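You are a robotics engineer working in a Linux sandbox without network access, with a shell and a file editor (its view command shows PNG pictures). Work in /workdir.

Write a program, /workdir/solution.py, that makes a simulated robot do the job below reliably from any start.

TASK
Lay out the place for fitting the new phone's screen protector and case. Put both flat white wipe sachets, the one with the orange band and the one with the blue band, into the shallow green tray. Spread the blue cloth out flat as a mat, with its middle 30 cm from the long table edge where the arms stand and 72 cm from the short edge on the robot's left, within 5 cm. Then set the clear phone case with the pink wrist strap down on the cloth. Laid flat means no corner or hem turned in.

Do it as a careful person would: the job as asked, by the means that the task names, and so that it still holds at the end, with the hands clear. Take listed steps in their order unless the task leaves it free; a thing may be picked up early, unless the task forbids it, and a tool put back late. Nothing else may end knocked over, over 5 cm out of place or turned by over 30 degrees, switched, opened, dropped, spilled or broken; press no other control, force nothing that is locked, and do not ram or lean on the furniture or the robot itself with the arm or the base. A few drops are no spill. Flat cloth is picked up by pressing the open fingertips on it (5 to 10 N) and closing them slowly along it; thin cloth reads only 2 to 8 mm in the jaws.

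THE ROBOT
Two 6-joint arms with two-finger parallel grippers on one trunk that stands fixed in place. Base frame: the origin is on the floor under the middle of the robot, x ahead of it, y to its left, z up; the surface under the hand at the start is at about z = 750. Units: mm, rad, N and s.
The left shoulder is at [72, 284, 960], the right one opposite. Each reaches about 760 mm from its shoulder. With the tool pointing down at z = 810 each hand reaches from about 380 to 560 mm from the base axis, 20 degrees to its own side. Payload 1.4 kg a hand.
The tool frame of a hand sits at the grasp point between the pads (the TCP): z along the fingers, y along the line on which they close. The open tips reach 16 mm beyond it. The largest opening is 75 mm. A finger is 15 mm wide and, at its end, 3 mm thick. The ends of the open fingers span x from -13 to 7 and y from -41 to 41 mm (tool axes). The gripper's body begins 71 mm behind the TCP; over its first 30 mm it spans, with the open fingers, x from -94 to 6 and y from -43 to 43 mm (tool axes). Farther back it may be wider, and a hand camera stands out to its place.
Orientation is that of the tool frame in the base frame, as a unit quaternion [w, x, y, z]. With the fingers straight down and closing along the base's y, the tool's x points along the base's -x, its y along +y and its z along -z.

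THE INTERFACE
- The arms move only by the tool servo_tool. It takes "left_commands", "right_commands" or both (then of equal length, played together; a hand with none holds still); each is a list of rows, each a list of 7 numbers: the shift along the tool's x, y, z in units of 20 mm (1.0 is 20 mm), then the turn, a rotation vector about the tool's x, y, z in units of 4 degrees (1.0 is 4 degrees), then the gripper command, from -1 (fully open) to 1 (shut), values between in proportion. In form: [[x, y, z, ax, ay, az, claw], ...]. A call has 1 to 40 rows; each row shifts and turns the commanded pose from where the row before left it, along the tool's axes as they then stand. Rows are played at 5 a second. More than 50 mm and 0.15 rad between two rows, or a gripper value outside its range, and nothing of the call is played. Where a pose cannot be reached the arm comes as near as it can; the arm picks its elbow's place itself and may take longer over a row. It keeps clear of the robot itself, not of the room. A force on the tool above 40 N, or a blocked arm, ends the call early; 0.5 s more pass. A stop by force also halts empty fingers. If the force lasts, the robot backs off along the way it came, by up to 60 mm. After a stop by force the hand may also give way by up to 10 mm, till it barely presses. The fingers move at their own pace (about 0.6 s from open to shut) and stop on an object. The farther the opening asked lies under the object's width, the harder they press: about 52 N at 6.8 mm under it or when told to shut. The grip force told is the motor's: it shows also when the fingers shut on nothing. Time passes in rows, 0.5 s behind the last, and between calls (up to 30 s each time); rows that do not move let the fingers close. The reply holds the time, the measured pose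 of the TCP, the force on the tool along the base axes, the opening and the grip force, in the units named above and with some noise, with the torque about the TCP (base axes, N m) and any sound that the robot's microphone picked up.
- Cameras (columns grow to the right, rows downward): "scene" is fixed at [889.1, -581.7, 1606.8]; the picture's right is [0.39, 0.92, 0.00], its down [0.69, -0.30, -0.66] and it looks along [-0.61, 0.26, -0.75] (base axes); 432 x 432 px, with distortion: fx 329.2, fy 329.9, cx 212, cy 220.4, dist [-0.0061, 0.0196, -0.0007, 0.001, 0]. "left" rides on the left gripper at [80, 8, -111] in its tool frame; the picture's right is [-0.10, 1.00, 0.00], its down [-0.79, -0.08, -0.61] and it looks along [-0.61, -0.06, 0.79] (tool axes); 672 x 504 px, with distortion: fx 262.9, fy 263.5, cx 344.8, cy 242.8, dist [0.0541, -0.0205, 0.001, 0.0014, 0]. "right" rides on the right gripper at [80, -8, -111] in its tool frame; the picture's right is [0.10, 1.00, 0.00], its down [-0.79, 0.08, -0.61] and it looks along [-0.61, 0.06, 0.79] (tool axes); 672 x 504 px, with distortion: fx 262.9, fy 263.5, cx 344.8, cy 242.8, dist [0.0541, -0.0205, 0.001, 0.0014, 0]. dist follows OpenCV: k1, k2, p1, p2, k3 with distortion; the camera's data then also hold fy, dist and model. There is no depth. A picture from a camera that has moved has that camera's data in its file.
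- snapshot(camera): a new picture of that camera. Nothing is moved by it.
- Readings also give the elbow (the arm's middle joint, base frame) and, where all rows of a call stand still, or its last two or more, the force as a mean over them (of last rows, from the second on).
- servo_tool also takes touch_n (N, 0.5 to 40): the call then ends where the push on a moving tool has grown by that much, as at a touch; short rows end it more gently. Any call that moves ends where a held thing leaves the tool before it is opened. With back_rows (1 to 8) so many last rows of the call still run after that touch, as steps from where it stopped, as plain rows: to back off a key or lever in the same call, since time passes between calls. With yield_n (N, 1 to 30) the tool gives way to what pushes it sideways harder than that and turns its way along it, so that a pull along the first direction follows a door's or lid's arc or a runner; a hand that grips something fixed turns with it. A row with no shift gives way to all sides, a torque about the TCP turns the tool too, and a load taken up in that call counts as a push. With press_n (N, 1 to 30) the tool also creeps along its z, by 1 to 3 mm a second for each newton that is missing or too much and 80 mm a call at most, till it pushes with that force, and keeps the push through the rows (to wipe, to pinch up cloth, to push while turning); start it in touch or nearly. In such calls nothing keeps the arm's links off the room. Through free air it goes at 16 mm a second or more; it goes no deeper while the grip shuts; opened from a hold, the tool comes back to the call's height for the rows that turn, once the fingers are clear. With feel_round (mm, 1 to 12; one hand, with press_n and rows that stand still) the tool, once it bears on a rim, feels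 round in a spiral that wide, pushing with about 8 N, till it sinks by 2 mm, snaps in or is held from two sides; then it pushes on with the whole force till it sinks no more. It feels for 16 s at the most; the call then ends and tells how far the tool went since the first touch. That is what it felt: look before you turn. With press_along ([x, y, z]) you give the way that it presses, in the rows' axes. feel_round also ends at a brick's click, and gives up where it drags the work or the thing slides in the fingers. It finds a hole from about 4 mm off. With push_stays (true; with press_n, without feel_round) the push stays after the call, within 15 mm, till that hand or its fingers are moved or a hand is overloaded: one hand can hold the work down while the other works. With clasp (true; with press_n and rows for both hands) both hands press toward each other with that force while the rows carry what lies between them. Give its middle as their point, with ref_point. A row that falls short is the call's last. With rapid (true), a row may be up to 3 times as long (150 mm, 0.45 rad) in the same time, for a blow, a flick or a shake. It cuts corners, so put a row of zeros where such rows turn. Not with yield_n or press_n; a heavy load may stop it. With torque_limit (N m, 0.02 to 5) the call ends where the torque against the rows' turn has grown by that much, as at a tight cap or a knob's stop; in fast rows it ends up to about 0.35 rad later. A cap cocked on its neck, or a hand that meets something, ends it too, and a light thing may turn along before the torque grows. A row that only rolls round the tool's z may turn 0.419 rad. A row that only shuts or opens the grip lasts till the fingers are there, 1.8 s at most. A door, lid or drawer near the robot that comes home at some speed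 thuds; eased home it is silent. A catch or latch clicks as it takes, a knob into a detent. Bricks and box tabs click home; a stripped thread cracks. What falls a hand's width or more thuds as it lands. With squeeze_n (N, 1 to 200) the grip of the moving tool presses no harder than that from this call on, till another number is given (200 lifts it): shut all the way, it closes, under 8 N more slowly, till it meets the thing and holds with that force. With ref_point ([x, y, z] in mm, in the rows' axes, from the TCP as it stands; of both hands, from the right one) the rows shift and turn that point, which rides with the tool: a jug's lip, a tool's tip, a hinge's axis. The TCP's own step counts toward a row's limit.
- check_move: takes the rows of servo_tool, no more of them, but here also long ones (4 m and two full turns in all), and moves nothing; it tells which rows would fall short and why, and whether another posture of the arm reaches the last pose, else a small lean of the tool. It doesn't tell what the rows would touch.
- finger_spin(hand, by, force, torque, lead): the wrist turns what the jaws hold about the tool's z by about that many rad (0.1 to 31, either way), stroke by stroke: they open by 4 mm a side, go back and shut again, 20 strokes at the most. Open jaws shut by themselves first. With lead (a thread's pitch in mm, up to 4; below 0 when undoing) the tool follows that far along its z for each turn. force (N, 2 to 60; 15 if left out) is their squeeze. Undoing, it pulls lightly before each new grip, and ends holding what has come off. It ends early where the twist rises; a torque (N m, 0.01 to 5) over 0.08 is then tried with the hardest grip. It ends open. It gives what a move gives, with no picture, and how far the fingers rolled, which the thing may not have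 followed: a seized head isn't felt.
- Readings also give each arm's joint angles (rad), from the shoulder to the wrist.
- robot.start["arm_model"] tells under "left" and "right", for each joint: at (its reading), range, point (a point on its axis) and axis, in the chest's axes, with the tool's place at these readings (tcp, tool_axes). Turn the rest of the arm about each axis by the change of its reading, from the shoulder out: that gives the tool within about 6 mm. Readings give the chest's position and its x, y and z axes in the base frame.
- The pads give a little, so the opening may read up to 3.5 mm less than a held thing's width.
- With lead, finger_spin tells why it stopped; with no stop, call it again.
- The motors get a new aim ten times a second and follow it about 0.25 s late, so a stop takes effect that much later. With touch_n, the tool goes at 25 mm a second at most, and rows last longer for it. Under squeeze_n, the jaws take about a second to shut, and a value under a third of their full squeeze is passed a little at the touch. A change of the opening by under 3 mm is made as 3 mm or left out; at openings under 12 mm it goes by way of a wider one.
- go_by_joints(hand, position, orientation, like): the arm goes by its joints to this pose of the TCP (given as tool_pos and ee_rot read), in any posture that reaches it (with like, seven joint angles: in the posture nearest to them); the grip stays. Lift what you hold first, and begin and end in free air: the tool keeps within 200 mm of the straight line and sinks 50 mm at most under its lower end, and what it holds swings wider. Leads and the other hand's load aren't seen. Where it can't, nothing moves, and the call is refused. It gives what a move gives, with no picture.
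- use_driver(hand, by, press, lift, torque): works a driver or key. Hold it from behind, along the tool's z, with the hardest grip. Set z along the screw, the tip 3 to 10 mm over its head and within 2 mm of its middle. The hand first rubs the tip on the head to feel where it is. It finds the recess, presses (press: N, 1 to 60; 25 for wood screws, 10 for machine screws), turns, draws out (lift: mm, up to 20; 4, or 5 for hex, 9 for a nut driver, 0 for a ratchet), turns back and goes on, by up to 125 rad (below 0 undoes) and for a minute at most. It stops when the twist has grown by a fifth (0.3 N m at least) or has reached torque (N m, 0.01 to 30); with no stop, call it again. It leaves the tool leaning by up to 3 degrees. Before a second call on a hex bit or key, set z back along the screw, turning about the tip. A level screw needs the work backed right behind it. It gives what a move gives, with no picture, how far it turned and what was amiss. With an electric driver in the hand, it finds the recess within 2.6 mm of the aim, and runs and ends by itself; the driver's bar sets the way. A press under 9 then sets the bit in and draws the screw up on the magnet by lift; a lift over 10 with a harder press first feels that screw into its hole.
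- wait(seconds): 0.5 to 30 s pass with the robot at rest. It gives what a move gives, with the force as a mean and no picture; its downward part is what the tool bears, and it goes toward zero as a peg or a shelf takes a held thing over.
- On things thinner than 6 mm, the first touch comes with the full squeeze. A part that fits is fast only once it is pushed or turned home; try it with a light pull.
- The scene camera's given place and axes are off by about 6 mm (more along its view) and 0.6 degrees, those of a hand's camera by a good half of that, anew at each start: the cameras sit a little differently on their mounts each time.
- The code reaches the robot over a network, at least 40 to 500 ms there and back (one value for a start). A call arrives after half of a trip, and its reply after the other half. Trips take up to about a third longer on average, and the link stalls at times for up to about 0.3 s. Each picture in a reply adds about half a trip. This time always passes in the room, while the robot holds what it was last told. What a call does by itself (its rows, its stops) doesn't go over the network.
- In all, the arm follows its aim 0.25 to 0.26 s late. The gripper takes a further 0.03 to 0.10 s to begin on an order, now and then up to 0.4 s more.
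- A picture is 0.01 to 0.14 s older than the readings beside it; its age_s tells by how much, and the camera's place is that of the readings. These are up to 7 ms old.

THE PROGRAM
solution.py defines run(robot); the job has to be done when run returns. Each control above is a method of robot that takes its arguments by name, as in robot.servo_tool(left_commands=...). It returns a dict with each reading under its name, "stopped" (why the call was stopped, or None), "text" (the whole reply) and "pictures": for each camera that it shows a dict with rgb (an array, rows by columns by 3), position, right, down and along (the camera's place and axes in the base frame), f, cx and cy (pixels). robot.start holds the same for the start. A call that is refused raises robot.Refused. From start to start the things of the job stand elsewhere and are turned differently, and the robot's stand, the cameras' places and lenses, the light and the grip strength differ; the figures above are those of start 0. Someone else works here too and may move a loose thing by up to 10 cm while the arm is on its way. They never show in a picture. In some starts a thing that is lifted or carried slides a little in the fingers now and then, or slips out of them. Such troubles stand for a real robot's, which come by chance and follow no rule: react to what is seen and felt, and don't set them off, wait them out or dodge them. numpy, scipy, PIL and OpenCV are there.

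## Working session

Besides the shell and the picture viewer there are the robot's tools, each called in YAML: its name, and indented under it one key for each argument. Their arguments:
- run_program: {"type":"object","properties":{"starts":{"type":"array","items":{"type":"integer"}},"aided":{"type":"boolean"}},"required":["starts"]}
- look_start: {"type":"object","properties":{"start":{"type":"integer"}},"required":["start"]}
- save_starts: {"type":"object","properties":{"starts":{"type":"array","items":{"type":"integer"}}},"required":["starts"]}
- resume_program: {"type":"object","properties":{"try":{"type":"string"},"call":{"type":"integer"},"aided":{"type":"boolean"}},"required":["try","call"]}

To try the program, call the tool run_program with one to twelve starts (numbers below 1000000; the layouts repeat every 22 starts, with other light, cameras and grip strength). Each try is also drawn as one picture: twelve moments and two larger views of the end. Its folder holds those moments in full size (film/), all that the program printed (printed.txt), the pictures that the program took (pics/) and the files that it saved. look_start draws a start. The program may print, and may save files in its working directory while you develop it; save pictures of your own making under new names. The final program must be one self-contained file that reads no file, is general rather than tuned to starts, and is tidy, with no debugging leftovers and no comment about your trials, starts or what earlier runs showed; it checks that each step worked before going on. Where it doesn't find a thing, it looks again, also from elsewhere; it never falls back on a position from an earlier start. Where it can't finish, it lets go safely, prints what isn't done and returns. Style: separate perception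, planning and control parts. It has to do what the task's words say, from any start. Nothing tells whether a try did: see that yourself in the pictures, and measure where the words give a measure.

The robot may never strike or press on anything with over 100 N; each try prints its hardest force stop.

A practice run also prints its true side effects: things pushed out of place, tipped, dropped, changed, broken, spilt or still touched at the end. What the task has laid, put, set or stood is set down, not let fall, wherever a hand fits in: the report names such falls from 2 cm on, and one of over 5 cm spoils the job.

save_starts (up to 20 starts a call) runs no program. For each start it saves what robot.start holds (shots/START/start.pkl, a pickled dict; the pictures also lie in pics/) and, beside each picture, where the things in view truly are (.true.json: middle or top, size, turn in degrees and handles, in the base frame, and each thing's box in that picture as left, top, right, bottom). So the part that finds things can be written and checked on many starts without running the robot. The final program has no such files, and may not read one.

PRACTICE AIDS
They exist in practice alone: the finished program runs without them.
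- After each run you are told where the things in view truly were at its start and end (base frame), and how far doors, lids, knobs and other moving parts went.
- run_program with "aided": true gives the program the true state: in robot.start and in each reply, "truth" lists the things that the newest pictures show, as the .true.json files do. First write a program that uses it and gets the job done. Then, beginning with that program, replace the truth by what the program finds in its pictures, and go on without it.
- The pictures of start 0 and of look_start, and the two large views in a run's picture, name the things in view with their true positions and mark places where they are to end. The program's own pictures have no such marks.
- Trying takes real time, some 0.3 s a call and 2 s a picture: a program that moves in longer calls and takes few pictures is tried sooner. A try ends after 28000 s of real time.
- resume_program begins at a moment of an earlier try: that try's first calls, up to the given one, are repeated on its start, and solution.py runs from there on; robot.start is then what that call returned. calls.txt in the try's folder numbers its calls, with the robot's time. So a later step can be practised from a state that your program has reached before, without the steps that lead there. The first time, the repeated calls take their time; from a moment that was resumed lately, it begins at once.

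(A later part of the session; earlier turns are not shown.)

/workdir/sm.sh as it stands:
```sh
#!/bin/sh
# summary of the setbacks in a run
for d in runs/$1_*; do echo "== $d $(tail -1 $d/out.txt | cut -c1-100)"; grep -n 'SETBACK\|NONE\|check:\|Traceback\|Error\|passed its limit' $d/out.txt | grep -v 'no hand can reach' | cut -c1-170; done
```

run_program:
  starts: [75,97,68,78,31,57,45,56]

```text
start 75: the program ran to its end; ended at 316 s after 193 calls; force stops 0; side effects: none; picture: runs/030_start75/film.png
truly, at the start (base frame, mm): dry wipe sachet middle [218.0, -38.0, 751.0], turned 118.0 degrees; fitting tray middle [445.0, -37.0, 756.0], turned 130.0 degrees; wet wipe sachet middle [293.0, -126.0, 751.0], turned -41.0 degrees; microfibre cloth middle [142.0, -287.0, 751.0], its own corners [[135.0, -179.0, 751.0], [39.0, -292.0, 751.0], [148.0, -390.0, 751.0], [244.0, -278.0, 751.0]], 100% lying open; clear middle patch top [127.0, -509.0, 750.0], turned -135.0 degrees; clear phone case middle [605.0, -133.0, 758.0], turned -178.0 degrees; new phone middle [465.0, -429.0, 755.0], turned -135.0 degrees; felt squeegee middle [371.0, -633.0, 753.0], turned -123.0 degrees; screen protector middle [594.0, -93.0, 751.0], turned 145.0 degrees; backing film middle [597.0, -95.0, 751.0], turned 145.0 degrees; paper sleeve middle [603.0, -81.0, 752.0]; wrist strap middle [563.0, -275.0, 754.0]; strap collar middle [604.0, -240.0, 756.0], turned to -0.8 degrees (shut -95.0, open 95.0)
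truly, at the end (base frame, mm): dry wipe sachet middle [415.0, -64.0, 755.0], turned 40.0 degrees; fitting tray middle [440.0, -43.0, 756.0], turned 130.0 degrees; wet wipe sachet middle [474.0, -19.0, 755.0], turned 38.0 degrees; microfibre cloth middle [123.0, -496.0, 750.0], its own corners [[197.0, -418.0, 751.0], [49.0, -424.0, 751.0], [51.0, -571.0, 751.0], [198.0, -565.0, 751.0]], 100% lying open; clear middle patch top [127.0, -509.0, 750.0], turned -135.0 degrees; clear phone case middle [125.0, -497.0, 756.0], turned -57.0 degrees; wrist strap middle [266.0, -434.0, 754.0]; strap collar middle [214.0, -435.0, 756.0], turned to 1.0 degrees (shut -95.0, open 95.0); new phone middle [465.0, -429.0, 755.0], turned -135.0 degrees; felt squeegee middle [371.0, -633.0, 753.0], turned -123.0 degrees
truly, parts that move: strap collar turns from -95 (shut) to 95 (open) degrees: -0.8 at the start, -0.8 to 92.3 on the way, 1 at the end; strap ring turns from -55 (shut) to 105 (open) degrees: 0.1 at the start, 0.1 to 30.1 on the way, 22.2 at the end; new phone power key slides from 0 (shut) to 1 (open) mm: -0 at the start, -0 to -0 on the way, -0 at the end

start 97: the program ran to its end; ended at 399 s after 244 calls; force stops 0; side effects: none; picture: runs/030_start97/film.png
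truly, at the start (base frame, mm): dry wipe sachet middle [218.0, -38.0, 751.0], turned 118.0 degrees; fitting tray middle [445.0, -37.0, 756.0], turned 130.0 degrees; wet wipe sachet middle [293.0, -126.0, 751.0], turned -41.0 degrees; microfibre cloth middle [142.0, -287.0, 751.0], its own corners [[135.0, -179.0, 751.0], [39.0, -292.0, 751.0], [148.0, -390.0, 751.0], [244.0, -278.0, 751.0]], 100% lying open; clear middle patch top [127.0, -509.0, 750.0], turned -135.0 degrees; clear phone case middle [605.0, -133.0, 758.0], turned -178.0 degrees; new phone middle [465.0, -429.0, 755.0], turned -135.0 degrees; screen protector middle [594.0, -93.0, 751.0], turned 145.0 degrees; felt squeegee middle [371.0, -633.0, 753.0], turned -123.0 degrees; backing film middle [597.0, -95.0, 751.0], turned 145.0 degrees; wrist strap middle [563.0, -275.0, 754.0]; paper sleeve middle [603.0, -81.0, 752.0]; strap collar middle [604.0, -240.0, 756.0], turned to -0.8 degrees (shut -95.0, open 95.0)
truly, at the end (base frame, mm): dry wipe sachet middle [421.0, -61.0, 755.0], turned 39.0 degrees; fitting tray middle [439.0, -41.0, 756.0], turned 130.0 degrees; wet wipe sachet middle [472.0, -16.0, 755.0], turned 40.0 degrees; microfibre cloth middle [129.0, -492.0, 751.0], its own corners [[192.0, -404.0, 751.0], [46.0, -429.0, 751.0], [67.0, -575.0, 751.0], [212.0, -550.0, 751.0]], 100% lying open; clear middle patch top [127.0, -509.0, 750.0], turned -135.0 degrees; clear phone case middle [129.0, -503.0, 756.0], turned -72.0 degrees; strap collar middle [229.0, -460.0, 756.0], turned to 1.0 degrees (shut -95.0, open 95.0); wrist strap middle [282.0, -458.0, 754.0]; strap ring middle [213.0, -470.0, 756.0], turned to 38.5 degrees (shut -55.0, open 105.0); new phone middle [465.0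, -429.0, 755.0], turned -135.0 degrees; felt squeegee middle [371.0, -633.0, 753.0], turned -123.0 degrees
truly, parts that move: strap collar turns from -95 (shut) to 95 (open) degrees: -0.8 at the start, -0.8 to 89.4 on the way, 1 at the end; strap ring turns from -55 (shut) to 105 (open) degrees: 0.1 at the start, 0.1 to 45.4 on the way, 38.5 at the end; new phone power key slides from 0 (shut) to 1 (open) mm: -0 at the start, -0 to -0 on the way, -0 at the end; new phone volume down key slides from 0 (shut) to 1 (open) mm: -0 at the start, -0 to -0 on the way, -0 at the end; new phone volume up key slides from 0 (shut) to 1 (open) mm: -0 at the start, -0 to -0 on the way, -0 at the end

start 68: the program ran to its end; ended at 278 s after 176 calls; force stops 0; side effects: none; picture: runs/030_start68/film.png
truly, at the start (base frame, mm): dry wipe sachet middle [243.0, 289.0, 751.0], turned -105.0 degrees; fitting tray middle [366.0, 461.0, 756.0], turned -17.0 degrees; wet wipe sachet middle [237.0, 114.0, 751.0], turned -29.0 degrees; microfibre cloth middle [354.0, -2.0, 751.0], its own corners [[272.0, 69.0, 751.0], [284.0, -79.0, 751.0], [431.0, -71.0, 751.0], [419.0, 76.0, 751.0]], 100% lying open; clear middle patch top [500.0, -170.0, 750.0], turned -90.0 degrees; clear phone case middle [572.0, 434.0, 758.0], turned -133.0 degrees; trapezium card middle [336.0, -391.0, 750.0], turned -85.0 degrees; screen protector middle [536.0, 454.0, 751.0], turned -170.0 degrees; backing film middle [540.0, 455.0, 751.0], turned -170.0 degrees; triangle card middle [420.0, -381.0, 751.0], turned -54.0 degrees; card holder middle [462.0, -357.0, 752.0], turned -92.0 degrees; paper sleeve middle [534.0, 469.0, 752.0]; star card middle [360.0, -413.0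, 751.0], turned -90.0 degrees; circle card middle [400.0, -403.0, 750.0], turned -90.0 degrees; wrist strap middle [643.0, 303.0, 754.0]; strap collar middle [647.0, 358.0, 756.0], turned to -0.8 degrees (shut -95.0, open 95.0)
truly, at the end (base frame, mm): dry wipe sachet middle [351.0, 427.0, 755.0], turned -107.0 degrees; fitting tray middle [366.0, 461.0, 756.0], turned -17.0 degrees; wet wipe sachet middle [373.0, 500.0, 755.0], turned -17.0 degrees; microfibre cloth middle [499.0, -165.0, 750.0], its own corners [[421.0, -91.0, 751.0], [427.0, -239.0, 751.0], [574.0, -236.0, 751.0], [568.0, -89.0, 751.0]], 100% lying open; clear middle patch top [500.0, -170.0, 750.0], turned -90.0 degrees; clear phone case middle [503.0, -164.0, 756.0], turned 89.0 degrees; trapezium card middle [336.0, -391.0, 750.0], turned -85.0 degrees; star card middle [360.0, -413.0, 751.0], turned -90.0 degrees; circle card middle [400.0, -403.0, 750.0], turned -90.0 degrees; triangle card middle [420.0, -381.0, 751.0], turned -54.0 degrees; wrist strap middle [341.0, -165.0, 754.0]; square card middle [300.0, -508.0, 750.0], turned -80.0 degrees; strap collar middle [395.0, -173.0, 756.0], turned to 1.0 degrees (shut -95.0, open 95.0); card holder middle [462.0, -357.0, 752.0], turned -92.0 degrees; clear wrapper middle [433.0, -483.0, 752.0]; screen protector middle [536.0, 454.0, 752.0], turned -170.0 degrees
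truly, parts that move: strap collar turns from -95 (shut) to 95 (open) degrees: -0.8 at the start, -12.4 to 86.8 on the way, 1 at the end; new phone power key slides from 0 (shut) to 1 (open) mm: -0 at the start, -0 to -0 on the way, -0 at the end; new phone volume down key slides from 0 (shut) to 1 (open) mm: -0 at the start, -0 to -0 on the way, -0 at the end; new phone volume up key slides from 0 (shut) to 1 (open) mm: -0 at the start, -0 to -0 on the way, -0 at the end; strap ring turns from -55 (shut) to 105 (open) degrees: 0.1 at the start, -1.8 to 76.5 on the way, 43.3 at the end

start 78: the program ran to its end; ended at 292 s after 170 calls; force stops 0; side effects: none; picture: runs/030_start78/film.png
truly, at the start (base frame, mm): dry wipe sachet middle [343.0, 353.0, 751.0], turned 87.0 degrees; fitting tray middle [449.0, 176.0, 756.0], turned 101.0 degrees; wet wipe sachet middle [239.0, 182.0, 751.0], turned -85.0 degrees; microfibre cloth middle [354.0, -52.0, 751.0], its own corners [[272.0, 19.0, 751.0], [284.0, -129.0, 751.0], [431.0, -121.0, 751.0], [419.0, 26.0, 751.0]], 100% lying open; clear middle patch top [500.0, -220.0, 750.0], turned -90.0 degrees; clear phone case middle [572.0, 384.0, 758.0], turned -133.0 degrees; screen protector middle [536.0, 404.0, 751.0], turned -170.0 degrees; backing film middle [540.0, 405.0, 751.0], turned -170.0 degrees; trapezium card middle [336.0, -441.0, 750.0], turned -85.0 degrees; paper sleeve middle [534.0, 419.0, 752.0]; wrist strap middle [643.0, 253.0, 754.0]; card holder middle [462.0, -407.0, 752.0], turned -92.0 degrees; triangle card middle [420.0, -431.0, 751.0], turned -54.0 degrees
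truly, at the end (base frame, mm): dry wipe sachet middle [409.0, 171.0, 755.0], turned 11.0 degrees; fitting tray middle [449.0, 177.0, 756.0], turned 101.0 degrees; wet wipe sachet middle [491.0, 187.0, 755.0], turned -169.0 degrees; microfibre cloth middle [494.0, -223.0, 750.0], its own corners [[413.0, -152.0, 751.0], [424.0, -299.0, 751.0], [571.0, -293.0, 751.0], [560.0, -145.0, 751.0]], 100% lying open; clear middle patch top [500.0, -220.0, 750.0], turned -90.0 degrees; clear phone case middle [489.0, -220.0, 756.0], turned 56.0 degrees; trapezium card middle [336.0, -441.0, 750.0], turned -85.0 degrees; star card middle [360.0, -463.0, 751.0], turned -90.0 degrees; circle card middle [400.0, -453.0, 750.0], turned -90.0 degrees; triangle card middle [420.0, -431.0, 751.0], turned -54.0 degrees; strap collar middle [394.0, -170.0, 756.0], turned to 1.0 degrees (shut -95.0, open 95.0); strap ring middle [412.0, -174.0, 756.0], turned to 44.7 degrees (shut -55.0, open 105.0); wrist strap middle [358.0, -133.0, 754.0]; card holder middle [462.0, -407.0, 752.0], turned -92.0 degrees; square card middle [300.0, -558.0, 750.0], turned -80.0 degrees; clear wrapper middle [433.0, -533.0, 752.0]
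truly, parts that move: strap collar turns from -95 (shut) to 95 (open) degrees: -0.8 at the start, -11.3 to 89 on the way, 1 at the end; strap ring turns from -55 (shut) to 105 (open) degrees: 0.1 at the start, -11.6 to 49.3 on the way, 44.7 at the end; new phone power key slides from 0 (shut) to 1 (open) mm: -0 at the start, -0 to -0 on the way, -0 at the end; new phone volume down key slides from 0 (shut) to 1 (open) mm: -0 at the start, -0 to -0 on the way, -0 at the end

start 31: the program ran to its end; ended at 358 s after 181 calls; force stops 0; side effects: none; picture: runs/030_start31/film.png
truly, at the start (base frame, mm): dry wipe sachet middle [218.0, -38.0, 751.0], turned 118.0 degrees; fitting tray middle [445.0, -37.0, 756.0], turned 130.0 degrees; wet wipe sachet middle [293.0, -126.0, 751.0], turned -41.0 degrees; microfibre cloth middle [142.0, -287.0, 751.0], its own corners [[135.0, -180.0, 751.0], [39.0, -292.0, 751.0], [148.0, -390.0, 751.0], [244.0, -278.0, 751.0]], 100% lying open; clear middle patch top [127.0, -509.0, 750.0], turned -135.0 degrees; clear phone case middle [605.0, -133.0, 758.0], turned -178.0 degrees; new phone middle [465.0, -429.0, 755.0], turned -135.0 degrees; felt squeegee middle [371.0, -633.0, 753.0], turned -123.0 degrees; wrist strap middle [563.0, -276.0, 754.0]; screen protector middle [594.0, -93.0, 751.0], turned 145.0 degrees; backing film middle [597.0, -95.0, 751.0], turned 145.0 degrees; paper sleeve middle [603.0, -81.0, 752.0]; strap collar middle [604.0, -240.0, 756.0], turned to -0.8 degrees (shut -95.0, open 95.0); card holder middle [-32.0, -614.0, 752.0], turned -137.0 degrees
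truly, at the end (base frame, mm): dry wipe sachet middle [418.0, -65.0, 755.0], turned 40.0 degrees; fitting tray middle [445.0, -37.0, 756.0], turned 129.0 degrees; wet wipe sachet middle [471.0, -12.0, 755.0], turned -51.0 degrees; microfibre cloth middle [130.0, -499.0, 750.0], its own corners [[187.0, -408.0, 751.0], [44.0, -442.0, 751.0], [74.0, -586.0, 751.0], [217.0, -552.0, 751.0]], 100% lying open; clear middle patch top [127.0, -509.0, 750.0], turned -135.0 degrees; clear phone case middle [138.0, -500.0, 756.0], turned -57.0 degrees; strap collar middle [228.0, -439.0, 756.0], turned to 1.0 degrees (shut -95.0, open 95.0); wrist strap middle [280.0, -441.0, 754.0]; strap ring middle [211.0, -448.0, 756.0], turned to 21.1 degrees (shut -55.0, open 105.0); new phone middle [465.0, -429.0, 755.0], turned -135.0 degrees; felt squeegee middle [371.0, -633.0, 753.0], turned -123.0 degrees
truly, parts that move: strap collar turns from -95 (shut) to 95 (open) degrees: -0.8 at the start, -0.8 to 85.3 on the way, 1 at the end; strap ring turns from -55 (shut) to 105 (open) degrees: 0.1 at the start, -21 to 30.2 on the way, 21.1 at the end; new phone power key slides from 0 (shut) to 1 (open) mm: -0 at the start, -0 to -0 on the way, -0 at the end

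start 57: the program ran to its end; ended at 275 s after 153 calls; force stops 0; side effects: none; picture: runs/030_start57/film.png
truly, at the start (base frame, mm): dry wipe sachet middle [346.0, -37.0, 751.0], turned 132.0 degrees; fitting tray middle [525.0, -95.0, 756.0], turned 116.0 degrees; wet wipe sachet middle [334.0, -145.0, 751.0], turned -18.0 degrees; microfibre cloth middle [248.0, -322.0, 751.0], its own corners [[241.0, -215.0, 751.0], [145.0, -327.0, 751.0], [254.0, -425.0, 751.0], [350.0, -313.0, 751.0]], 100% lying open; clear middle patch top [233.0, -544.0, 750.0], turned -135.0 degrees; clear phone case middle [711.0, -169.0, 758.0], turned -178.0 degrees; new phone middle [571.0, -464.0, 755.0], turned -135.0 degrees; wrist strap middle [669.0, -311.0, 754.0]; felt squeegee middle [477.0, -668.0, 753.0], turned -123.0 degrees
truly, at the end (base frame, mm): dry wipe sachet middle [498.0, -116.0, 755.0], turned 116.0 degrees; fitting tray middle [524.0, -98.0, 756.0], turned 116.0 degrees; wet wipe sachet middle [562.0, -80.0, 755.0], turned 26.0 degrees; microfibre cloth middle [235.0, -548.0, 750.0], its own corners [[230.0, -440.0, 751.0], [132.0, -550.0, 751.0], [239.0, -651.0, 751.0], [337.0, -541.0, 751.0]], 100% lying open; clear middle patch top [233.0, -544.0, 750.0], turned -135.0 degrees; clear phone case middle [241.0, -547.0, 756.0], turned -3.0 degrees; wrist strap middle [257.0, -390.0, 754.0]; strap collar middle [238.0, -439.0, 756.0], turned to 0.4 degrees (shut -95.0, open 95.0)
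truly, parts that move: strap collar turns from -95 (shut) to 95 (open) degrees: -0.8 at the start, -0.9 to 86.3 on the way, 0.4 at the end; new phone power key slides from 0 (shut) to 1 (open) mm: -0 at the start, -0 to -0 on the way, -0 at the end; new phone volume down key slides from 0 (shut) to 1 (open) mm: -0 at the start, -0 to -0 on the way, -0 at the end; new phone volume up key slides from 0 (shut) to 1 (open) mm: -0 at the start, -0 to -0 on the way, -0 at the end; strap ring turns from -55 (shut) to 105 (open) degrees: 0.1 at the start, -32.8 to 38 on the way, 37.4 at the end

start 45: the program ran to its end; ended at 338 s after 231 calls; force stops 0; side effects: none; picture: runs/030_start45/film.png
truly, at the start (base frame, mm): dry wipe sachet middle [198.0, 232.0, 751.0], turned 33.0 degrees; fitting tray middle [351.0, 235.0, 756.0], turned -10.0 degrees; wet wipe sachet middle [211.0, 84.0, 751.0], turned 159.0 degrees; microfibre cloth middle [304.0, -52.0, 751.0], its own corners [[222.0, 19.0, 751.0], [234.0, -129.0, 751.0], [381.0, -121.0, 751.0], [369.0, 26.0, 751.0]], 100% lying open; clear middle patch top [450.0, -220.0, 750.0], turned -90.0 degrees; clear phone case middle [522.0, 384.0, 758.0], turned -133.0 degrees; wrist strap middle [593.0, 253.0, 754.0]; new phone middle [632.0, 76.0, 755.0], turned -90.0 degrees; screen protector middle [486.0, 404.0, 751.0], turned -170.0 degrees; backing film middle [490.0, 405.0, 751.0], turned -170.0 degrees; strap collar middle [597.0, 308.0, 756.0], turned to -0.8 degrees (shut -95.0, open 95.0); paper sleeve middle [484.0, 419.0, 752.0]; card holder middle [412.0, -407.0, 752.0], turned -92.0 degrees; triangle card middle [370.0, -431.0, 751.0], turned -54.0 degrees; trapezium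 card middle [286.0, -441.0, 750.0], turned -85.0 degrees; circle card middle [350.0, -453.0, 750.0], turned -90.0 degrees
truly, at the end (base frame, mm): dry wipe sachet middle [360.0, 279.0, 755.0], turned -12.0 degrees; fitting tray middle [352.0, 243.0, 756.0], turned -10.0 degrees; wet wipe sachet middle [346.0, 202.0, 755.0], turned 170.0 degrees; microfibre cloth middle [453.0, -215.0, 750.0], its own corners [[369.0, -148.0, 751.0], [387.0, -294.0, 751.0], [533.0, -281.0, 751.0], [516.0, -134.0, 751.0]], 100% lying open; clear middle patch top [450.0, -220.0, 750.0], turned -90.0 degrees; clear phone case middle [455.0, -216.0, 756.0], turned 16.0 degrees; trapezium card middle [286.0, -441.0, 750.0], turned -85.0 degrees; star card middle [310.0, -463.0, 751.0], turned -90.0 degrees; triangle card middle [370.0, -431.0, 751.0], turned -54.0 degrees; circle card middle [350.0, -453.0, 750.0], turned -90.0 degrees; card holder middle [412.0, -407.0, 752.0], turned -92.0 degrees; square card middle [250.0, -558.0, 750.0], turned -80.0 degrees; clear wrapper middle [383.0, -533.0, 752.0]; screen protector middle [489.0, 407.0, 752.0], turned -170.0 degrees; backing film middle [492.0, 408.0, 752.0], turned -170.0 degrees; paper sleeve middle [487.0, 422.0, 753.0]
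truly, parts that move: strap collar turns from -95 (shut) to 95 (open) degrees: -0.8 at the start, -20.7 to 90.9 on the way, 1 at the end; strap ring turns from -55 (shut) to 105 (open) degrees: 0.1 at the start, -12.2 to 68.8 on the way, 42.9 at the end; new phone power key slides from 0 (shut) to 1 (open) mm: -0 at the start, -0 to -0 on the way, -0 at the end

start 56: the program ran to its end; ended at 313 s after 184 calls; force stops 0; side effects: none; picture: runs/030_start56/film.png
truly, at the start (base frame, mm): dry wipe sachet middle [343.0, 353.0, 751.0], turned 87.0 degrees; fitting tray middle [449.0, 176.0, 756.0], turned 101.0 degrees; wet wipe sachet middle [239.0, 182.0, 751.0], turned -85.0 degrees; microfibre cloth middle [354.0, -52.0, 751.0], its own corners [[272.0, 18.0, 751.0], [284.0, -129.0, 751.0], [431.0, -121.0, 751.0], [419.0, 26.0, 751.0]], 100% lying open; clear middle patch top [500.0, -220.0, 750.0], turned -90.0 degrees; clear phone case middle [572.0, 384.0, 758.0], turned -133.0 degrees; screen protector middle [536.0, 404.0, 751.0], turned -170.0 degrees; backing film middle [540.0, 405.0, 751.0], turned -170.0 degrees; paper sleeve middle [534.0, 419.0, 752.0]; wrist strap middle [643.0, 253.0, 754.0]; trapezium card middle [336.0, -441.0, 750.0], turned -86.0 degrees
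truly, at the end (base frame, mm): dry wipe sachet middle [415.0, 176.0, 755.0], turned 11.0 degrees; fitting tray middle [453.0, 177.0, 756.0], turned 101.0 degrees; wet wipe sachet middle [494.0, 186.0, 755.0], turned -169.0 degrees; microfibre cloth middle [502.0, -224.0, 750.0], its own corners [[420.0, -154.0, 751.0], [432.0, -301.0, 751.0], [579.0, -292.0, 751.0], [566.0, -145.0, 751.0]], 100% lying open; clear middle patch top [500.0, -220.0, 750.0], turned -90.0 degrees; clear phone case middle [499.0, -230.0, 756.0], turned 86.0 degrees; wrist strap middle [341.0, -213.0, 754.0]; trapezium card middle [336.0, -441.0, 750.0], turned -86.0 degrees; strap collar middle [391.0, -231.0, 756.0], turned to 0.9 degrees (shut -95.0, open 95.0); strap ring middle [410.0, -229.0, 756.0], turned to 35.9 degrees (shut -55.0, open 105.0); star card middle [359.0, -463.0, 751.0], turned -90.0 degrees; circle card middle [400.0, -453.0, 750.0], turned -90.0 degrees; triangle card middle [419.0, -431.0, 751.0], turned -54.0 degrees; card holder middle [461.0, -407.0, 752.0], turned -92.0 degrees; square card middle [300.0, -558.0, 750.0], turned -80.0 degrees; clear wrapper middle [433.0, -533.0, 752.0]
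truly, parts that move: strap collar turns from -95 (shut) to 95 (open) degrees: -0.8 at the start, -12.3 to 91.1 on the way, 0.9 at the end; strap ring turns from -55 (shut) to 105 (open) degrees: 0.1 at the start, -2.9 to 48.3 on the way, 35.9 at the end; new phone power key slides from 0 (shut) to 1 (open) mm: -0 at the start, -0 to -0 on the way, -0 at the end
```

```bash
cd /workdir && sh sm.sh 030 | tail -80; wc -l sol.py src/*
```

```text
== runs/030_start31 The job is done.
== runs/030_start45 The job is done.
128:!!! SETBACK 155 the case was not gripped
== runs/030_start56 The job is done.
25: 23  see orange band NONE guess (342 356 84)
26:!!! SETBACK 23 the sachet with the orange band is not where it was expected
== runs/030_start57 The job is done.
== runs/030_start68 The job is done.
== runs/030_start75 The job is done.
33:!!! SETBACK 30 the sachet with the orange band was not gripped
95:  check: right hand would fall short: row 2, 3, 4 (row 2: the arm would meet the robot's body; short by 25.0 mm and 0.0 rad; another posture of the arm reaches
== runs/030_start78 The job is done.
== runs/030_start97 The job is done.
192:!!! SETBACK 240 the hand did not settle over the cloth
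  1446 sol.py
   100 src/a_head.py
   304 src/b_see.py
   180 src/c_fit.py
   283 src/d_plan.py
   195 src/e_control.py
   384 src/f_job.py
  2892 total
```

```bash
cd /workdir && sed -n 1,520p sol.py
```

```text
"""Lay out the place for fitting a phone's screen protector and case.

Both wipe sachets go into the tray, the cloth is slid flat to its place on the
table, and the clear case is set down on the cloth.

The file has four parts: perception, planning, control and the job itself.
Units are mm and rad in the robot's base frame. A flat thing's pose is (x, y, yaw).
A tool pose is (x, y, z) of the fingertips, the yaw, the fingers' lean forwards and their lean to the left.
"""
import contextlib
import copy
import functools
import itertools
from collections import namedtuple
from dataclasses import dataclass
from typing import Callable

import cv2
import numpy as np
from scipy.ndimage import gaussian_filter1d, map_coordinates, maximum_filter1d, minimum_filter1d
from scipy.optimize import least_squares
from scipy.spatial.transform import Rotation

TABLE_Z, TABLE_THICKNESS = 750.0, 22.0
MAT_FROM_LONG_EDGE = 300.0
MAT_FROM_LEFT_EDGE = 720.0

# Half sizes along a thing's own x and y. A sachet's band and the case's strap lie at +y.
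SACHET_HALF = np.array([27.5, 25.0])
TRAY_HALF = np.array([48.5, 92.5])
CLOTH_HALF = np.array([76.5, 76.5])
CASE_HALF = np.array([39.5, 83.5])

# The plate that carries the arms overhangs the table: its low and high corner.
PLATE = np.array([[-80.0, -425.0, 795.0], [168.0, 425.0, 862.0]])
TIP = np.array([-3.0, 0.0, 16.0])       # midway between the fingertips, in the tool frame
DOWN = np.diag([-1.0, 1.0, -1.0])       # the tool frame with the fingers straight down
OPEN = 75.0
DEG = np.pi / 180


def turn(vector):
    """Rotation matrix of a rotation vector."""
    return cv2.Rodrigues(np.asarray(vector, float))[0]


def turn_vector(matrix):
    return Rotation.from_matrix(matrix).as_rotvec()


def tool_rotation(tool):
    return Rotation.from_euler("ZXY", [tool[3], tool[5], -tool[4]]).as_matrix() @ DOWN


def tool_pose(tcp, rotation):
    yaw, left, backwards = Rotation.from_matrix(rotation @ DOWN).as_euler("ZXY")
    return np.array([*(tcp + rotation @ TIP), yaw, -backwards, left])


def at_height(tool, height):
    return np.array([tool[0], tool[1], TABLE_Z + height, *tool[3:]])


def heading(angle):
    return np.array([np.cos(angle), np.sin(angle)])


def bearing(vector):
    return np.arctan2(vector[1], vector[0])


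def wrap(angle, period=2 * np.pi):
    return (angle + period / 2) % period - period / 2


def distance(a, b):
    return np.linalg.norm(np.asarray(a)[..., :2] - np.asarray(b)[..., :2], axis=-1)


def to_world(pose, points):
    c, s = heading(pose[2])
    return np.asarray(points, float) @ np.array([[c, s], [-s, c]]) + pose[:2]


def to_local(pose, points):
    c, s = heading(pose[2])
    return (np.asarray(points, float) - pose[:2]) @ np.array([[c, -s], [s, c]])


def gap(pose, half, points):
    """Distance of points from a rectangle, negative inside it."""
    beyond = np.abs(to_local(pose, points)) - half
    return np.linalg.norm(np.maximum(beyond, 0), axis=-1) + np.minimum(beyond.max(-1), 0)


def cheapest(options):
    """Options, given as (cost, option), from the cheapest on, without the impossible ones."""
    return [option for cost, option in sorted(options, key=lambda pair: pair[0]) if np.isfinite(cost)]


# ---------------------------------------------------------------- perception

EDGE_PIVOT = 250.0      # how far from the corner a rough estimate of the table's edges is best


def crosses_box(eye, points, box):
    """Whether the sight lines from points to the eye pass through a box."""
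    rays = eye - points + 1e-6
    a, b = (box[0] - points) / rays, (box[1] - points) / rays
    enter, leave = np.minimum(a, b).max(-1), np.maximum(a, b).min(-1)
    return (enter < leave) & (enter < 1) & (leave > 0)


class Camera:
    """One picture and the camera that took it; hand is (TCP, rotation, opening, holding) if it rides on one."""

    def __init__(self, picture, hand=None):
        self.rgb = np.asarray(picture["rgb"], np.float32)
        self.position = np.array(picture["position"], float)
        axes = np.array([picture["right"], picture["down"], picture["along"]], float).T
        self.axes = Rotation.from_matrix(axes).as_matrix()
        self.focal = np.array([picture["f"], picture.get("fy", picture["f"])])
        self.centre = np.array([picture["cx"], picture["cy"]])
        self.dist = np.array(picture.get("dist", np.zeros(5)), float)
        self.pivot, self.gripper = self.position, []
        if hand is not None:
            self.pivot, rotation, opening, holding = hand
            self.eye = (self.position - self.pivot) @ rotation
            self.tool_axes = rotation.T @ self.axes
            self.gripper = [np.array(box) for box in (
                [[-94, -50, -200], [14, 50, -68]],
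                *[[[-35, -opening / 2, 6], [30, opening / 2, 21]]] * holding,
                *([[-12, s * (opening / 2 - 2), -71], [5, s * (opening / 2 + 6), 17]] for s in (-1, 1)),
                *([[-12, s * opening / 2, -71], [12, s * (opening / 2 + 20), -12]] for s in (-1, 1)))]

    def moved(self, rotation, pivot, shift):
        camera = copy.copy(self)
        camera.axes = rotation @ self.axes
        camera.position = pivot + rotation @ (self.position - pivot) + shift
        return camera

    def corrected(self, error):
        """The camera of a hand whose reading is off by (tilt about x, tilt about y, height)."""
        return self.moved(turn([error[0], error[1], 0]), self.pivot, [0, 0, error[2]])

    def project(self, points):
        q = (points - self.position) @ self.axes
        depth = np.maximum(q[..., 2], 1.0)
        x, y = q[..., 0] / depth, q[..., 1] / depth
        r2 = x * x + y * y
        k1, k2, p1, p2, k3 = self.dist
        radial = 1 + r2 * (k1 + r2 * (k2 + r2 * k3))
        pixels = np.stack([x * radial + 2 * p1 * x * y + p2 * (r2 + 2 * x * x),
                           y * radial + p1 * (r2 + 2 * y * y) + 2 * p2 * x * y], -1)
        return np.where((r2 < 3.2)[..., None], pixels * self.focal + self.centre, -1e4)

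    def sees(self, points, past_plate=False):
        """Which points lie in the picture, hidden neither by the gripper nor by the robot's plate."""
        pixels = self.project(points)
        seen = ((pixels > 2) & (pixels < np.array(self.rgb.shape[1::-1]) - 3)).all(-1)
        if self.gripper:
            in_tool = (points - self.position) @ self.axes @ self.tool_axes.T + self.eye
            for box in self.gripper:
                seen &= ~crosses_box(self.eye, in_tool, box)
        return seen if past_plate else seen & ~crosses_box(self.position, points, PLATE)


class TopView:
    """A picture redrawn as a map of the table: rows run along x, columns along y."""

    def __init__(self, camera, centre, half, cell, height=0.0, yaw=0.0, past_plate=False):
        self.cell, self.frame = cell, np.array([centre[0], centre[1], yaw])
        self.half = np.broadcast_to(half, 2)
        steps = [np.arange(-h, h, cell) for h in self.half]
        self.xy = to_world(self.frame, np.stack(np.meshgrid(*steps, indexing="ij"), -1))
        points = np.dstack([self.xy, np.full(self.xy.shape[:2], TABLE_Z + height)])
        pixels = camera.project(points).astype(np.float32)
        self.seen = camera.sees(points, past_plate)
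        smooth = cv2.GaussianBlur(camera.rgb, (0, 0), 0.6)
        self.rgb = cv2.remap(smooth, pixels[..., 0], pixels[..., 1], cv2.INTER_LINEAR)
        self.rgb[~self.seen] = 40

    def mean_over(self, values, region, reach, yaw):
        """For each cell, the mean of values over a region that is centred there and turned by yaw."""
        n = int(reach / self.cell) + 1
        steps = (np.arange(-2 * n - 1, 2 * n + 1) + 0.5) * self.cell / 2
        local = to_local(np.array([0, 0, yaw]), np.stack(np.meshgrid(steps, steps, indexing="ij"), -1))
        kernel = region(local[..., 0], local[..., 1]).astype(np.float32)
        kernel = cv2.resize(kernel, (2 * n + 1, 2 * n + 1), interpolation=cv2.INTER_AREA)
        return cv2.filter2D(values, -1, kernel / kernel.sum(), borderType=cv2.BORDER_CONSTANT)

    def best_poses(self, score_at, yaws, count=3, apart=50.0):
        """The highest peaks of a score over places and yaws, as (score, pose)."""
        best = np.full(self.seen.shape, -np.inf)
        best_yaw = np.zeros(self.seen.shape)
        for yaw in yaws:
            score = score_at(yaw)
            best_yaw[score > best] = yaw
            best = np.maximum(best, score)
        found = []
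        for _ in range(count):
            cell = np.unravel_index(best.argmax(), best.shape)
            found.append((best[cell], np.array([*self.xy[cell], best_yaw[cell]])))
            best[distance(self.xy, self.xy[cell]) < apart] = -np.inf
        return found


def logs(rgb):
    return np.moveaxis(np.log(np.maximum(rgb, 0) + 20), -1, 0)


def brightness(rgb):
    return np.log(rgb.max(-1) + 20)


def blueness(rgb):
    r, g, b = logs(rgb)
    return np.minimum(b - r, 3 * (b - g))


def orangeness(rgb):
    r, g, b = logs(rgb)
    return np.minimum(r - b, 3 * (r - g))


def greenness(rgb):
    r, g, b = logs(rgb)
    return np.minimum(g - r, 2 * (g - b) + 0.4 * (g - r) + 0.1)


def pinkness(rgb):
    r, g, b = logs(rgb)
    return np.minimum(r + b - 2 * g, 2 * (r - g) + 0.05)


def band(half, inner, outer):
    """Region between two rectangles, given by how far they lie outside one of the half sizes."""
    def region(x, y):
        beyond = np.maximum(np.abs(x) - half[0], np.abs(y) - half[1])
        return (beyond > inner) & (beyond < outer)
    return region


def scan_sachet(view, colour):
    """A white field that stands out from the table, with a coloured band along one side."""
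    light, tint = brightness(view.rgb), np.clip(colour(view.rgb), -0.1, 0.8)
    gaudy = np.ptp(logs(view.rgb), axis=0)
    around = band(SACHET_HALF, 5, 13)

    def field(x, y):
        return (np.abs(x) < 25) & (y > -23) & (y < 7)

    def stripe(x, y):
        return (np.abs(x) < 25) & (y > 12) & (y < 24)

    def beside(x, y):
        return around(x, y) & (y > 10)

    def score(yaw):
        def mean(values, region):
            return view.mean_over(values, region, 58, yaw)
        white = mean(light, field)
        tinted = mean(tint, stripe) - np.maximum(mean(tint, beside), 0) - np.maximum(1.5 * mean(gaudy, field) - 0.12, 0)
        stands_out = np.clip(white - mean(light, around), 0, 1) * np.clip(white - 4.3, 0, 0.6) / 0.6
        return np.sqrt(np.clip(tinted, 0, None) * stands_out)
    return view.best_poses(score, np.arange(0, 360, 15) * DEG)


def scan_tray(view):
    """A green frame."""
    green = np.clip((greenness(view.rgb) - 0.08) / 0.3, 0, 1)

    def score(yaw):
        return (view.mean_over(green, band(TRAY_HALF, -9, 0), 125, yaw)
                - view.mean_over(green, band(TRAY_HALF, 5, 14), 125, yaw))
    return view.best_poses(score, np.arange(0, 180, 5) * DEG)


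def scan_cloth(view):
    """A blue square that is bluer than what lies around it; hidden parts count for little."""
    blue = np.clip(blueness(view.rgb), 0.1, 0.45) * view.seen
    seen = view.seen.astype(np.float32)

    def score(yaw):
        def level(region):
            share = view.mean_over(seen, region, 130, yaw)
            return (view.mean_over(blue, region, 130, yaw) + 0.005) / (share + 0.05), share
        (whole, share), (hem, _) = level(band(CLOTH_HALF, -99, 0)), level(band(CLOTH_HALF, -14, -2))
        outside = level(band(CLOTH_HALF, 3, 15))[0]
        return ((whole + hem) / 2 - outside) / 0.35 * np.clip(share, 0, 1) ** 0.25
    return view.best_poses(score, np.arange(0, 90, 5) * DEG)


def scan_case(view):
    """A thin pink outline, with the pink strap at one end."""
    pink = np.clip(pinkness(view.rgb), 0, 0.15) / 0.15
    strap = pink * np.clip(brightness(view.rgb) - 4.2, 0, 0.5) * 2

    def collar(x, y):
        return (np.hypot(x, y - CASE_HALF[1]) < 55) & (y > CASE_HALF[1] + 8)

    def score(yaw):
        def mean(values, region):
            return view.mean_over(values, region, 142, yaw)
        rim = mean(pink, band(CASE_HALF, -3.5, 3.5))
        flanks = np.maximum(mean(pink, band(CASE_HALF, -16, -8)), mean(pink, band(CASE_HALF, 8, 16)))
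        return (rim - flanks) * (0.7 + np.minimum(3 * mean(strap, collar), 0.3))
    return view.best_poses(score, np.arange(0, 360, 5) * DEG)


def sheets(camera, centre):
    """The places round a centre where white paper or blue cloth covers the table."""
    view = TopView(camera, centre, 140, 4.0, 3.0)
    return view.xy[(view.rgb.min(-1) > 110) | (blueness(view.rgb) > 0.4)]


def has_bare_corner(camera, cloth):
    """Whether a picture clearly shows the table where a corner of the cloth should lie."""
    view = TopView(camera, cloth, CLOTH_HALF + 20, 2.0, 1.0, cloth[2])
    clear, blue = cv2.erode(view.seen.astype(np.uint8), np.ones((15, 15))), blueness(view.rgb) > 0.15
    patches = [distance(view.xy, to_world(cloth, corner)) < 12 for corner in itertools.product((-58, 58), repeat=2)]
    return any(clear[patch].all() and blue[patch].mean() < 0.2 for patch in patches)


def edge_votes(view, table_yellow, expected):
    """Per cell, how much it looks like the table's long edge and like its left edge.

    The view's rows run away from the robot. The floor is yellower than the table and mostly lighter.
    """
    width = int(round(9 / view.cell))
    r, g, b = np.moveaxis(cv2.blur(view.rgb, (2 * width + 1, 2 * width + 1)), -1, 0)
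    plain = (np.abs(g - r) < 0.2 * g + 5) & (b - g < 0.2 * g + 5)
    usable = cv2.erode(plain.astype(np.uint8), np.ones((2 * width + 1,) * 2))
    usable &= cv2.erode(view.seen.astype(np.uint8), np.ones((4 * width + 1,) * 2), borderValue=0)
    floor = np.clip((g - b - table_yellow - 2) / 6, 0, 1) * np.clip((150 - g) / 30, 0, 1)
    votes = []
    for axis, outwards in ((0, -width), (1, width)):
        def step(values):
            return np.roll(values, -outwards, axis) - np.roll(values, outwards, axis)
        vote = np.clip(step(g - b) / 9, -0.5, 0.7) + np.clip(step(np.log(g + 20)) / 1.5, -0.1, 0.3)
        votes.append((vote - expected - 0.5 * np.roll(floor, 3 * outwards, axis)) * usable)
    return np.array(votes)


def corner_scores(cameras, centre, yaw, cell=7.0):
    """For each cell of a map turned by yaw, how well the table's two edges would fit if it were their corner."""
    votes = []
    for camera in cameras:
        view = TopView(camera, centre, (600, 700), cell, yaw=yaw, past_plate=True)
        if camera.gripper:      # at a flatter angle the table shines, and the foot of the wall comes into view
            view.seen &= distance(view.xy, camera.position) < 1.3 * (camera.position[2] - TABLE_Z)
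        r, g, b = view.rgb[view.seen & (distance(view.xy, centre) < 190)].T
        grey = np.abs(g - r) < 0.2 * g + 5
        weight, expected = (2.0, 0.1) if camera.gripper else (1.0, 0.0)
        votes.append(weight * edge_votes(view, np.percentile(np.append((g - b)[grey], 4), 75), expected))
    front, left = np.sum(votes, axis=0) * cell
    lengths = np.stack([np.cumsum(front, axis=1), np.cumsum(left[::-1], axis=0)[::-1]])
    return view, 500 * np.tanh(lengths / 500).sum(0)


def scan_table(cameras, on_table):
    """Roughly, the table's near left corner as a pose whose x points across the table."""
    found = []
    for yaw in np.arange(-70, 71, 2) * DEG:
        view, score = corner_scores(cameras, on_table.mean(0), yaw)
        corner, things = to_local(view.frame, view.xy), to_local(view.frame, on_table)
        margin = np.stack([things[:, 0].min() - corner[..., 0], corner[..., 1] - things[:, 1].max()])
        possible = (margin > 0).all(0) & (corner[..., 0] > to_local(view.frame, [0, 0])[0])
        score = np.where(possible, score - 0.4 * margin.sum(0), -np.inf)    # walls draw lines too, but farther out
        found.append((score.max(), np.array([*view.xy.reshape(-1, 2)[score.argmax()], yaw])))
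    return max(found, key=lambda pair: pair[0])[1]


def line_scores(camera, frame, height, slopes, offsets):
    """For lines close to a frame's x axis, in how many 45 mm pieces a sharp step in colour runs along them."""
    view = TopView(camera, to_world(frame, [450, 0]), (450, 105), 1.5, height, frame[2])
    pieces = np.sqrt(view.rgb).reshape(20, 30, -1, 3).mean(1)
    seen = minimum_filter1d(view.seen.reshape(20, 30, -1).all(1), 15, mode="constant")
    near, far = (np.roll(pieces, cells, 1) - np.roll(pieces, -cells, 1) for cells in (2, 6))
    step = np.linalg.norm(near - far / 3, axis=2)
    sharp = 3.8 * gaussian_filter1d(np.tanh(2 * step) * seen * (step >= maximum_filter1d(step, 5)), 1.5)
    piece = np.arange(20)
    beside = offsets[:, None] + slopes[:, None, None] * (45 * piece + 22.5 - EDGE_PIVOT)
    return map_coordinates(sharp, np.broadcast_arrays(piece, (beside + 105) / 1.5), order=1).sum(-1)


def refine_corner(camera, rough):
    """The table's corner from the two straight edges that a picture shows near a rough estimate."""
    slopes, offsets = np.arange(-4.5, 4.6, 0.1) * DEG, np.arange(-45.0, 46.0)
    edges = []
    for frame, outwards in ((rough - [0, 0, np.pi / 2], -1), (rough, 1)):
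        score = line_scores(camera, frame, 0, slopes, offsets)
        if outwards * to_local(frame, camera.position[:2])[1] > 0:      # the lower edge of the top shows as well
            score = 0.6 * (score + line_scores(camera, frame, -TABLE_THICKNESS, slopes, offsets))
        edges.append(score - (offsets / 20) ** 2)
    best = (np.max(edges, axis=2).sum(0) - (slopes / (3 * DEG)) ** 2).argmax()
    shift = offsets[np.argmax(edges, axis=2)[:, best]] - EDGE_PIVOT * slopes[best]
    return np.array([*to_world(rough, shift), rough[2] + slopes[best]])


def mat_place(corner):
    return to_world(corner, [MAT_FROM_LONG_EDGE, -MAT_FROM_LEFT_EDGE])


def outline(half, low, high, count=16, margin=0.1):
    """Points round a rectangle: x, y, outward normal, and the height of the silhouette
    where that side faces the camera and where it does not."""
    corners = half * np.array([[1, -1], [1, 1], [-1, 1], [-1, -1]])
    rows = []
    for a, b in zip(corners, np.roll(corners, -1, 0)):
        along = (b - a) / distance(a, b)
        rows += [[*(a + (b - a) * t), along[1], -along[0], low, high] for t in np.linspace(margin, 1 - margin, count)]
    return np.array(rows)


def tray_outline():
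    """The tray's long walls are cut down between the corners."""
    points = outline(TRAY_HALF, 0, 11.4, 24, 0.03)
    from_middle = np.abs(points[:, 1])
    points[from_middle < 28, 5] = 3.0
    return points[(from_middle < 28) | (from_middle > 70)]


def root_light(rgb):
    return np.sqrt(rgb.max(-1))


def root_green(rgb):
    return np.sqrt(rgb[..., 1]) - np.sqrt(rgb[..., 0])


def root_pink(rgb):
    return np.sqrt(rgb[..., 0]) - np.sqrt(rgb[..., 1])


@dataclass(eq=False)
class Kind:
    """How one of the job's things is searched for and then measured."""
    name: str
    half: np.ndarray
    scan: Callable              # searches a top view ...
    cell: float                 # ... with cells of this size,
    height: float               # drawn for this height over the table
    least: float                # the score from which a place is worth a closer look
    sure: float                 # the score from which a place counts without one
    outline: np.ndarray = None  # what a stiff thing's fit follows, ...
    contrast: Callable = None   # ... in which picture channel,
    slack: float = None         # how far the real outline may be from it,
    share: float = None         # how much of it has to be found
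    trust: float = None         # and how well the fit shows the camera's tilt
    band: Callable = None       # the colour of a sachet's band


WET, DRY = (Kind(f"sachet with the {name} band", SACHET_HALF, functools.partial(scan_sachet, colour=colour),
                 3.0, 2.6, 0.1, 0.4, outline(SACHET_HALF, 0.5, 2.6), root_light, 0.7, 0.72, 0.2 * DEG, colour)
            for name, colour in (("blue", blueness), ("orange", orangeness)))
TRAY = Kind("tray", TRAY_HALF, scan_tray, 4.0, 8.0, 0.25, 0.4, tray_outline(), root_green, 1.0, 0.72, 0.3 * DEG)
CLOTH = Kind("cloth", CLOTH_HALF, scan_cloth, 4.0, 1.0, 0.2, 0.4)
CASE = Kind("case", CASE_HALF, scan_case, 3.0, 11.0, 0.12, 0.3,
            outline(CASE_HALF, 12, 12, 18, 0.15), root_pink, 1.5, 0.6, 1.5 * DEG)
SACHETS = (DRY, WET)
KINDS = (*SACHETS, TRAY, CLOTH, CASE)

# A measured pose, the camera's error that goes with it and its covariance, and
# the shares of the outline that are in view and that were found.
Sighting = namedtuple("Sighting", "pose error covariance in_view found")


def place_outline(kind, pose, camera):
    """The outline's points and outward normals in the base frame."""
    points = to_world(pose, kind.outline[:, :2])
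    normals = to_world(np.array([0, 0, pose[2]]), kind.outline[:, 2:4])
    facing = ((camera.position[:2] - points) * normals).sum(1) > 0
    heights = np.where(facing, kind.outline[:, 4], kind.outline[:, 5])
    return np.c_[points, TABLE_Z + heights], np.c_[normals, np.zeros(len(normals))]


def find_edges(image, camera, points, normals, reach, line):
    """The strongest edge (or thin line) within reach of each outline point, searched across the outline.

    Returns its pixels, the direction across, the pixels per mm there and whether it is clear.
    """
    pixels = camera.project(points)
    along = camera.project(points + np.cross([0, 0, 1], normals)) - pixels
    across = along[:, ::-1] * [-1, 1] / (np.linalg.norm(along, axis=1, keepdims=True) + 1e-9)
    scale = ((camera.project(points + normals) - pixels) * across).sum(1)
    across, scale = across * np.sign(scale)[:, None], np.abs(scale)
    offsets = np.maximum(scale * reach, 1.5)[:, None] * np.linspace(-1, 1, 61)

    def sample(shift):
        at = pixels[:, None] + (offsets + shift)[..., None] * across[:, None]
        return map_coordinates(image, [at[..., 1], at[..., 0]], order=1, mode="nearest")
    flank = np.maximum(3 * scale, 2)[:, None]
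    response = sample(0) - (sample(flank) + sample(-flank)) / 2 if line else sample(-0.75) - sample(0.75)
    peak, strength = response.argmax(1), response.max(1)
    beside_peak = np.abs(offsets - offsets[np.arange(len(peak)), peak][:, None]) < 2
    weights = np.clip(response - 0.7 * strength[:, None], 0, None) * beside_peak + 1e-9
    edges = pixels + across * ((offsets * weights).sum(1) / weights.sum(1))[:, None]
    return edges, across, scale, (strength > 0.2) & (peak > 0) & (peak < 60)


def fit_outline(camera, kind, pose, error, spread, reaches):
    """Fit a thing's outline to the picture, together with the camera's error of tilt and height."""
    image = cv2.GaussianBlur(kind.contrast(camera.rgb), (0, 0), 0.8)
    state = prior = np.r_[pose, error]
    weights = np.r_[0.01, 0.01, 0.5, 0.7 * kind.slack ** 2 / np.array(spread)]
    for reach in np.array(reaches) + kind.slack:
        guess = camera.corrected(state[3:])
        points, normals = place_outline(kind, state[:3], guess)
        edges, across, scale, clear = find_edges(image, guess, points, normals, reach, kind is CASE)
        in_view = guess.sees(points)
        used = clear & in_view
        if used.sum() < 12:
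            return None
        tolerance = np.maximum(kind.slack * scale[used], 0.8)
        outlying = max(0.5, reach / 4 / max(kind.slack, 1))

        def offsets(trial):
            moved = camera.corrected(trial[3:])
            return ((moved.project(place_outline(kind, trial[:3], moved)[0]) - edges) * across).sum(1)[used] / tolerance
```

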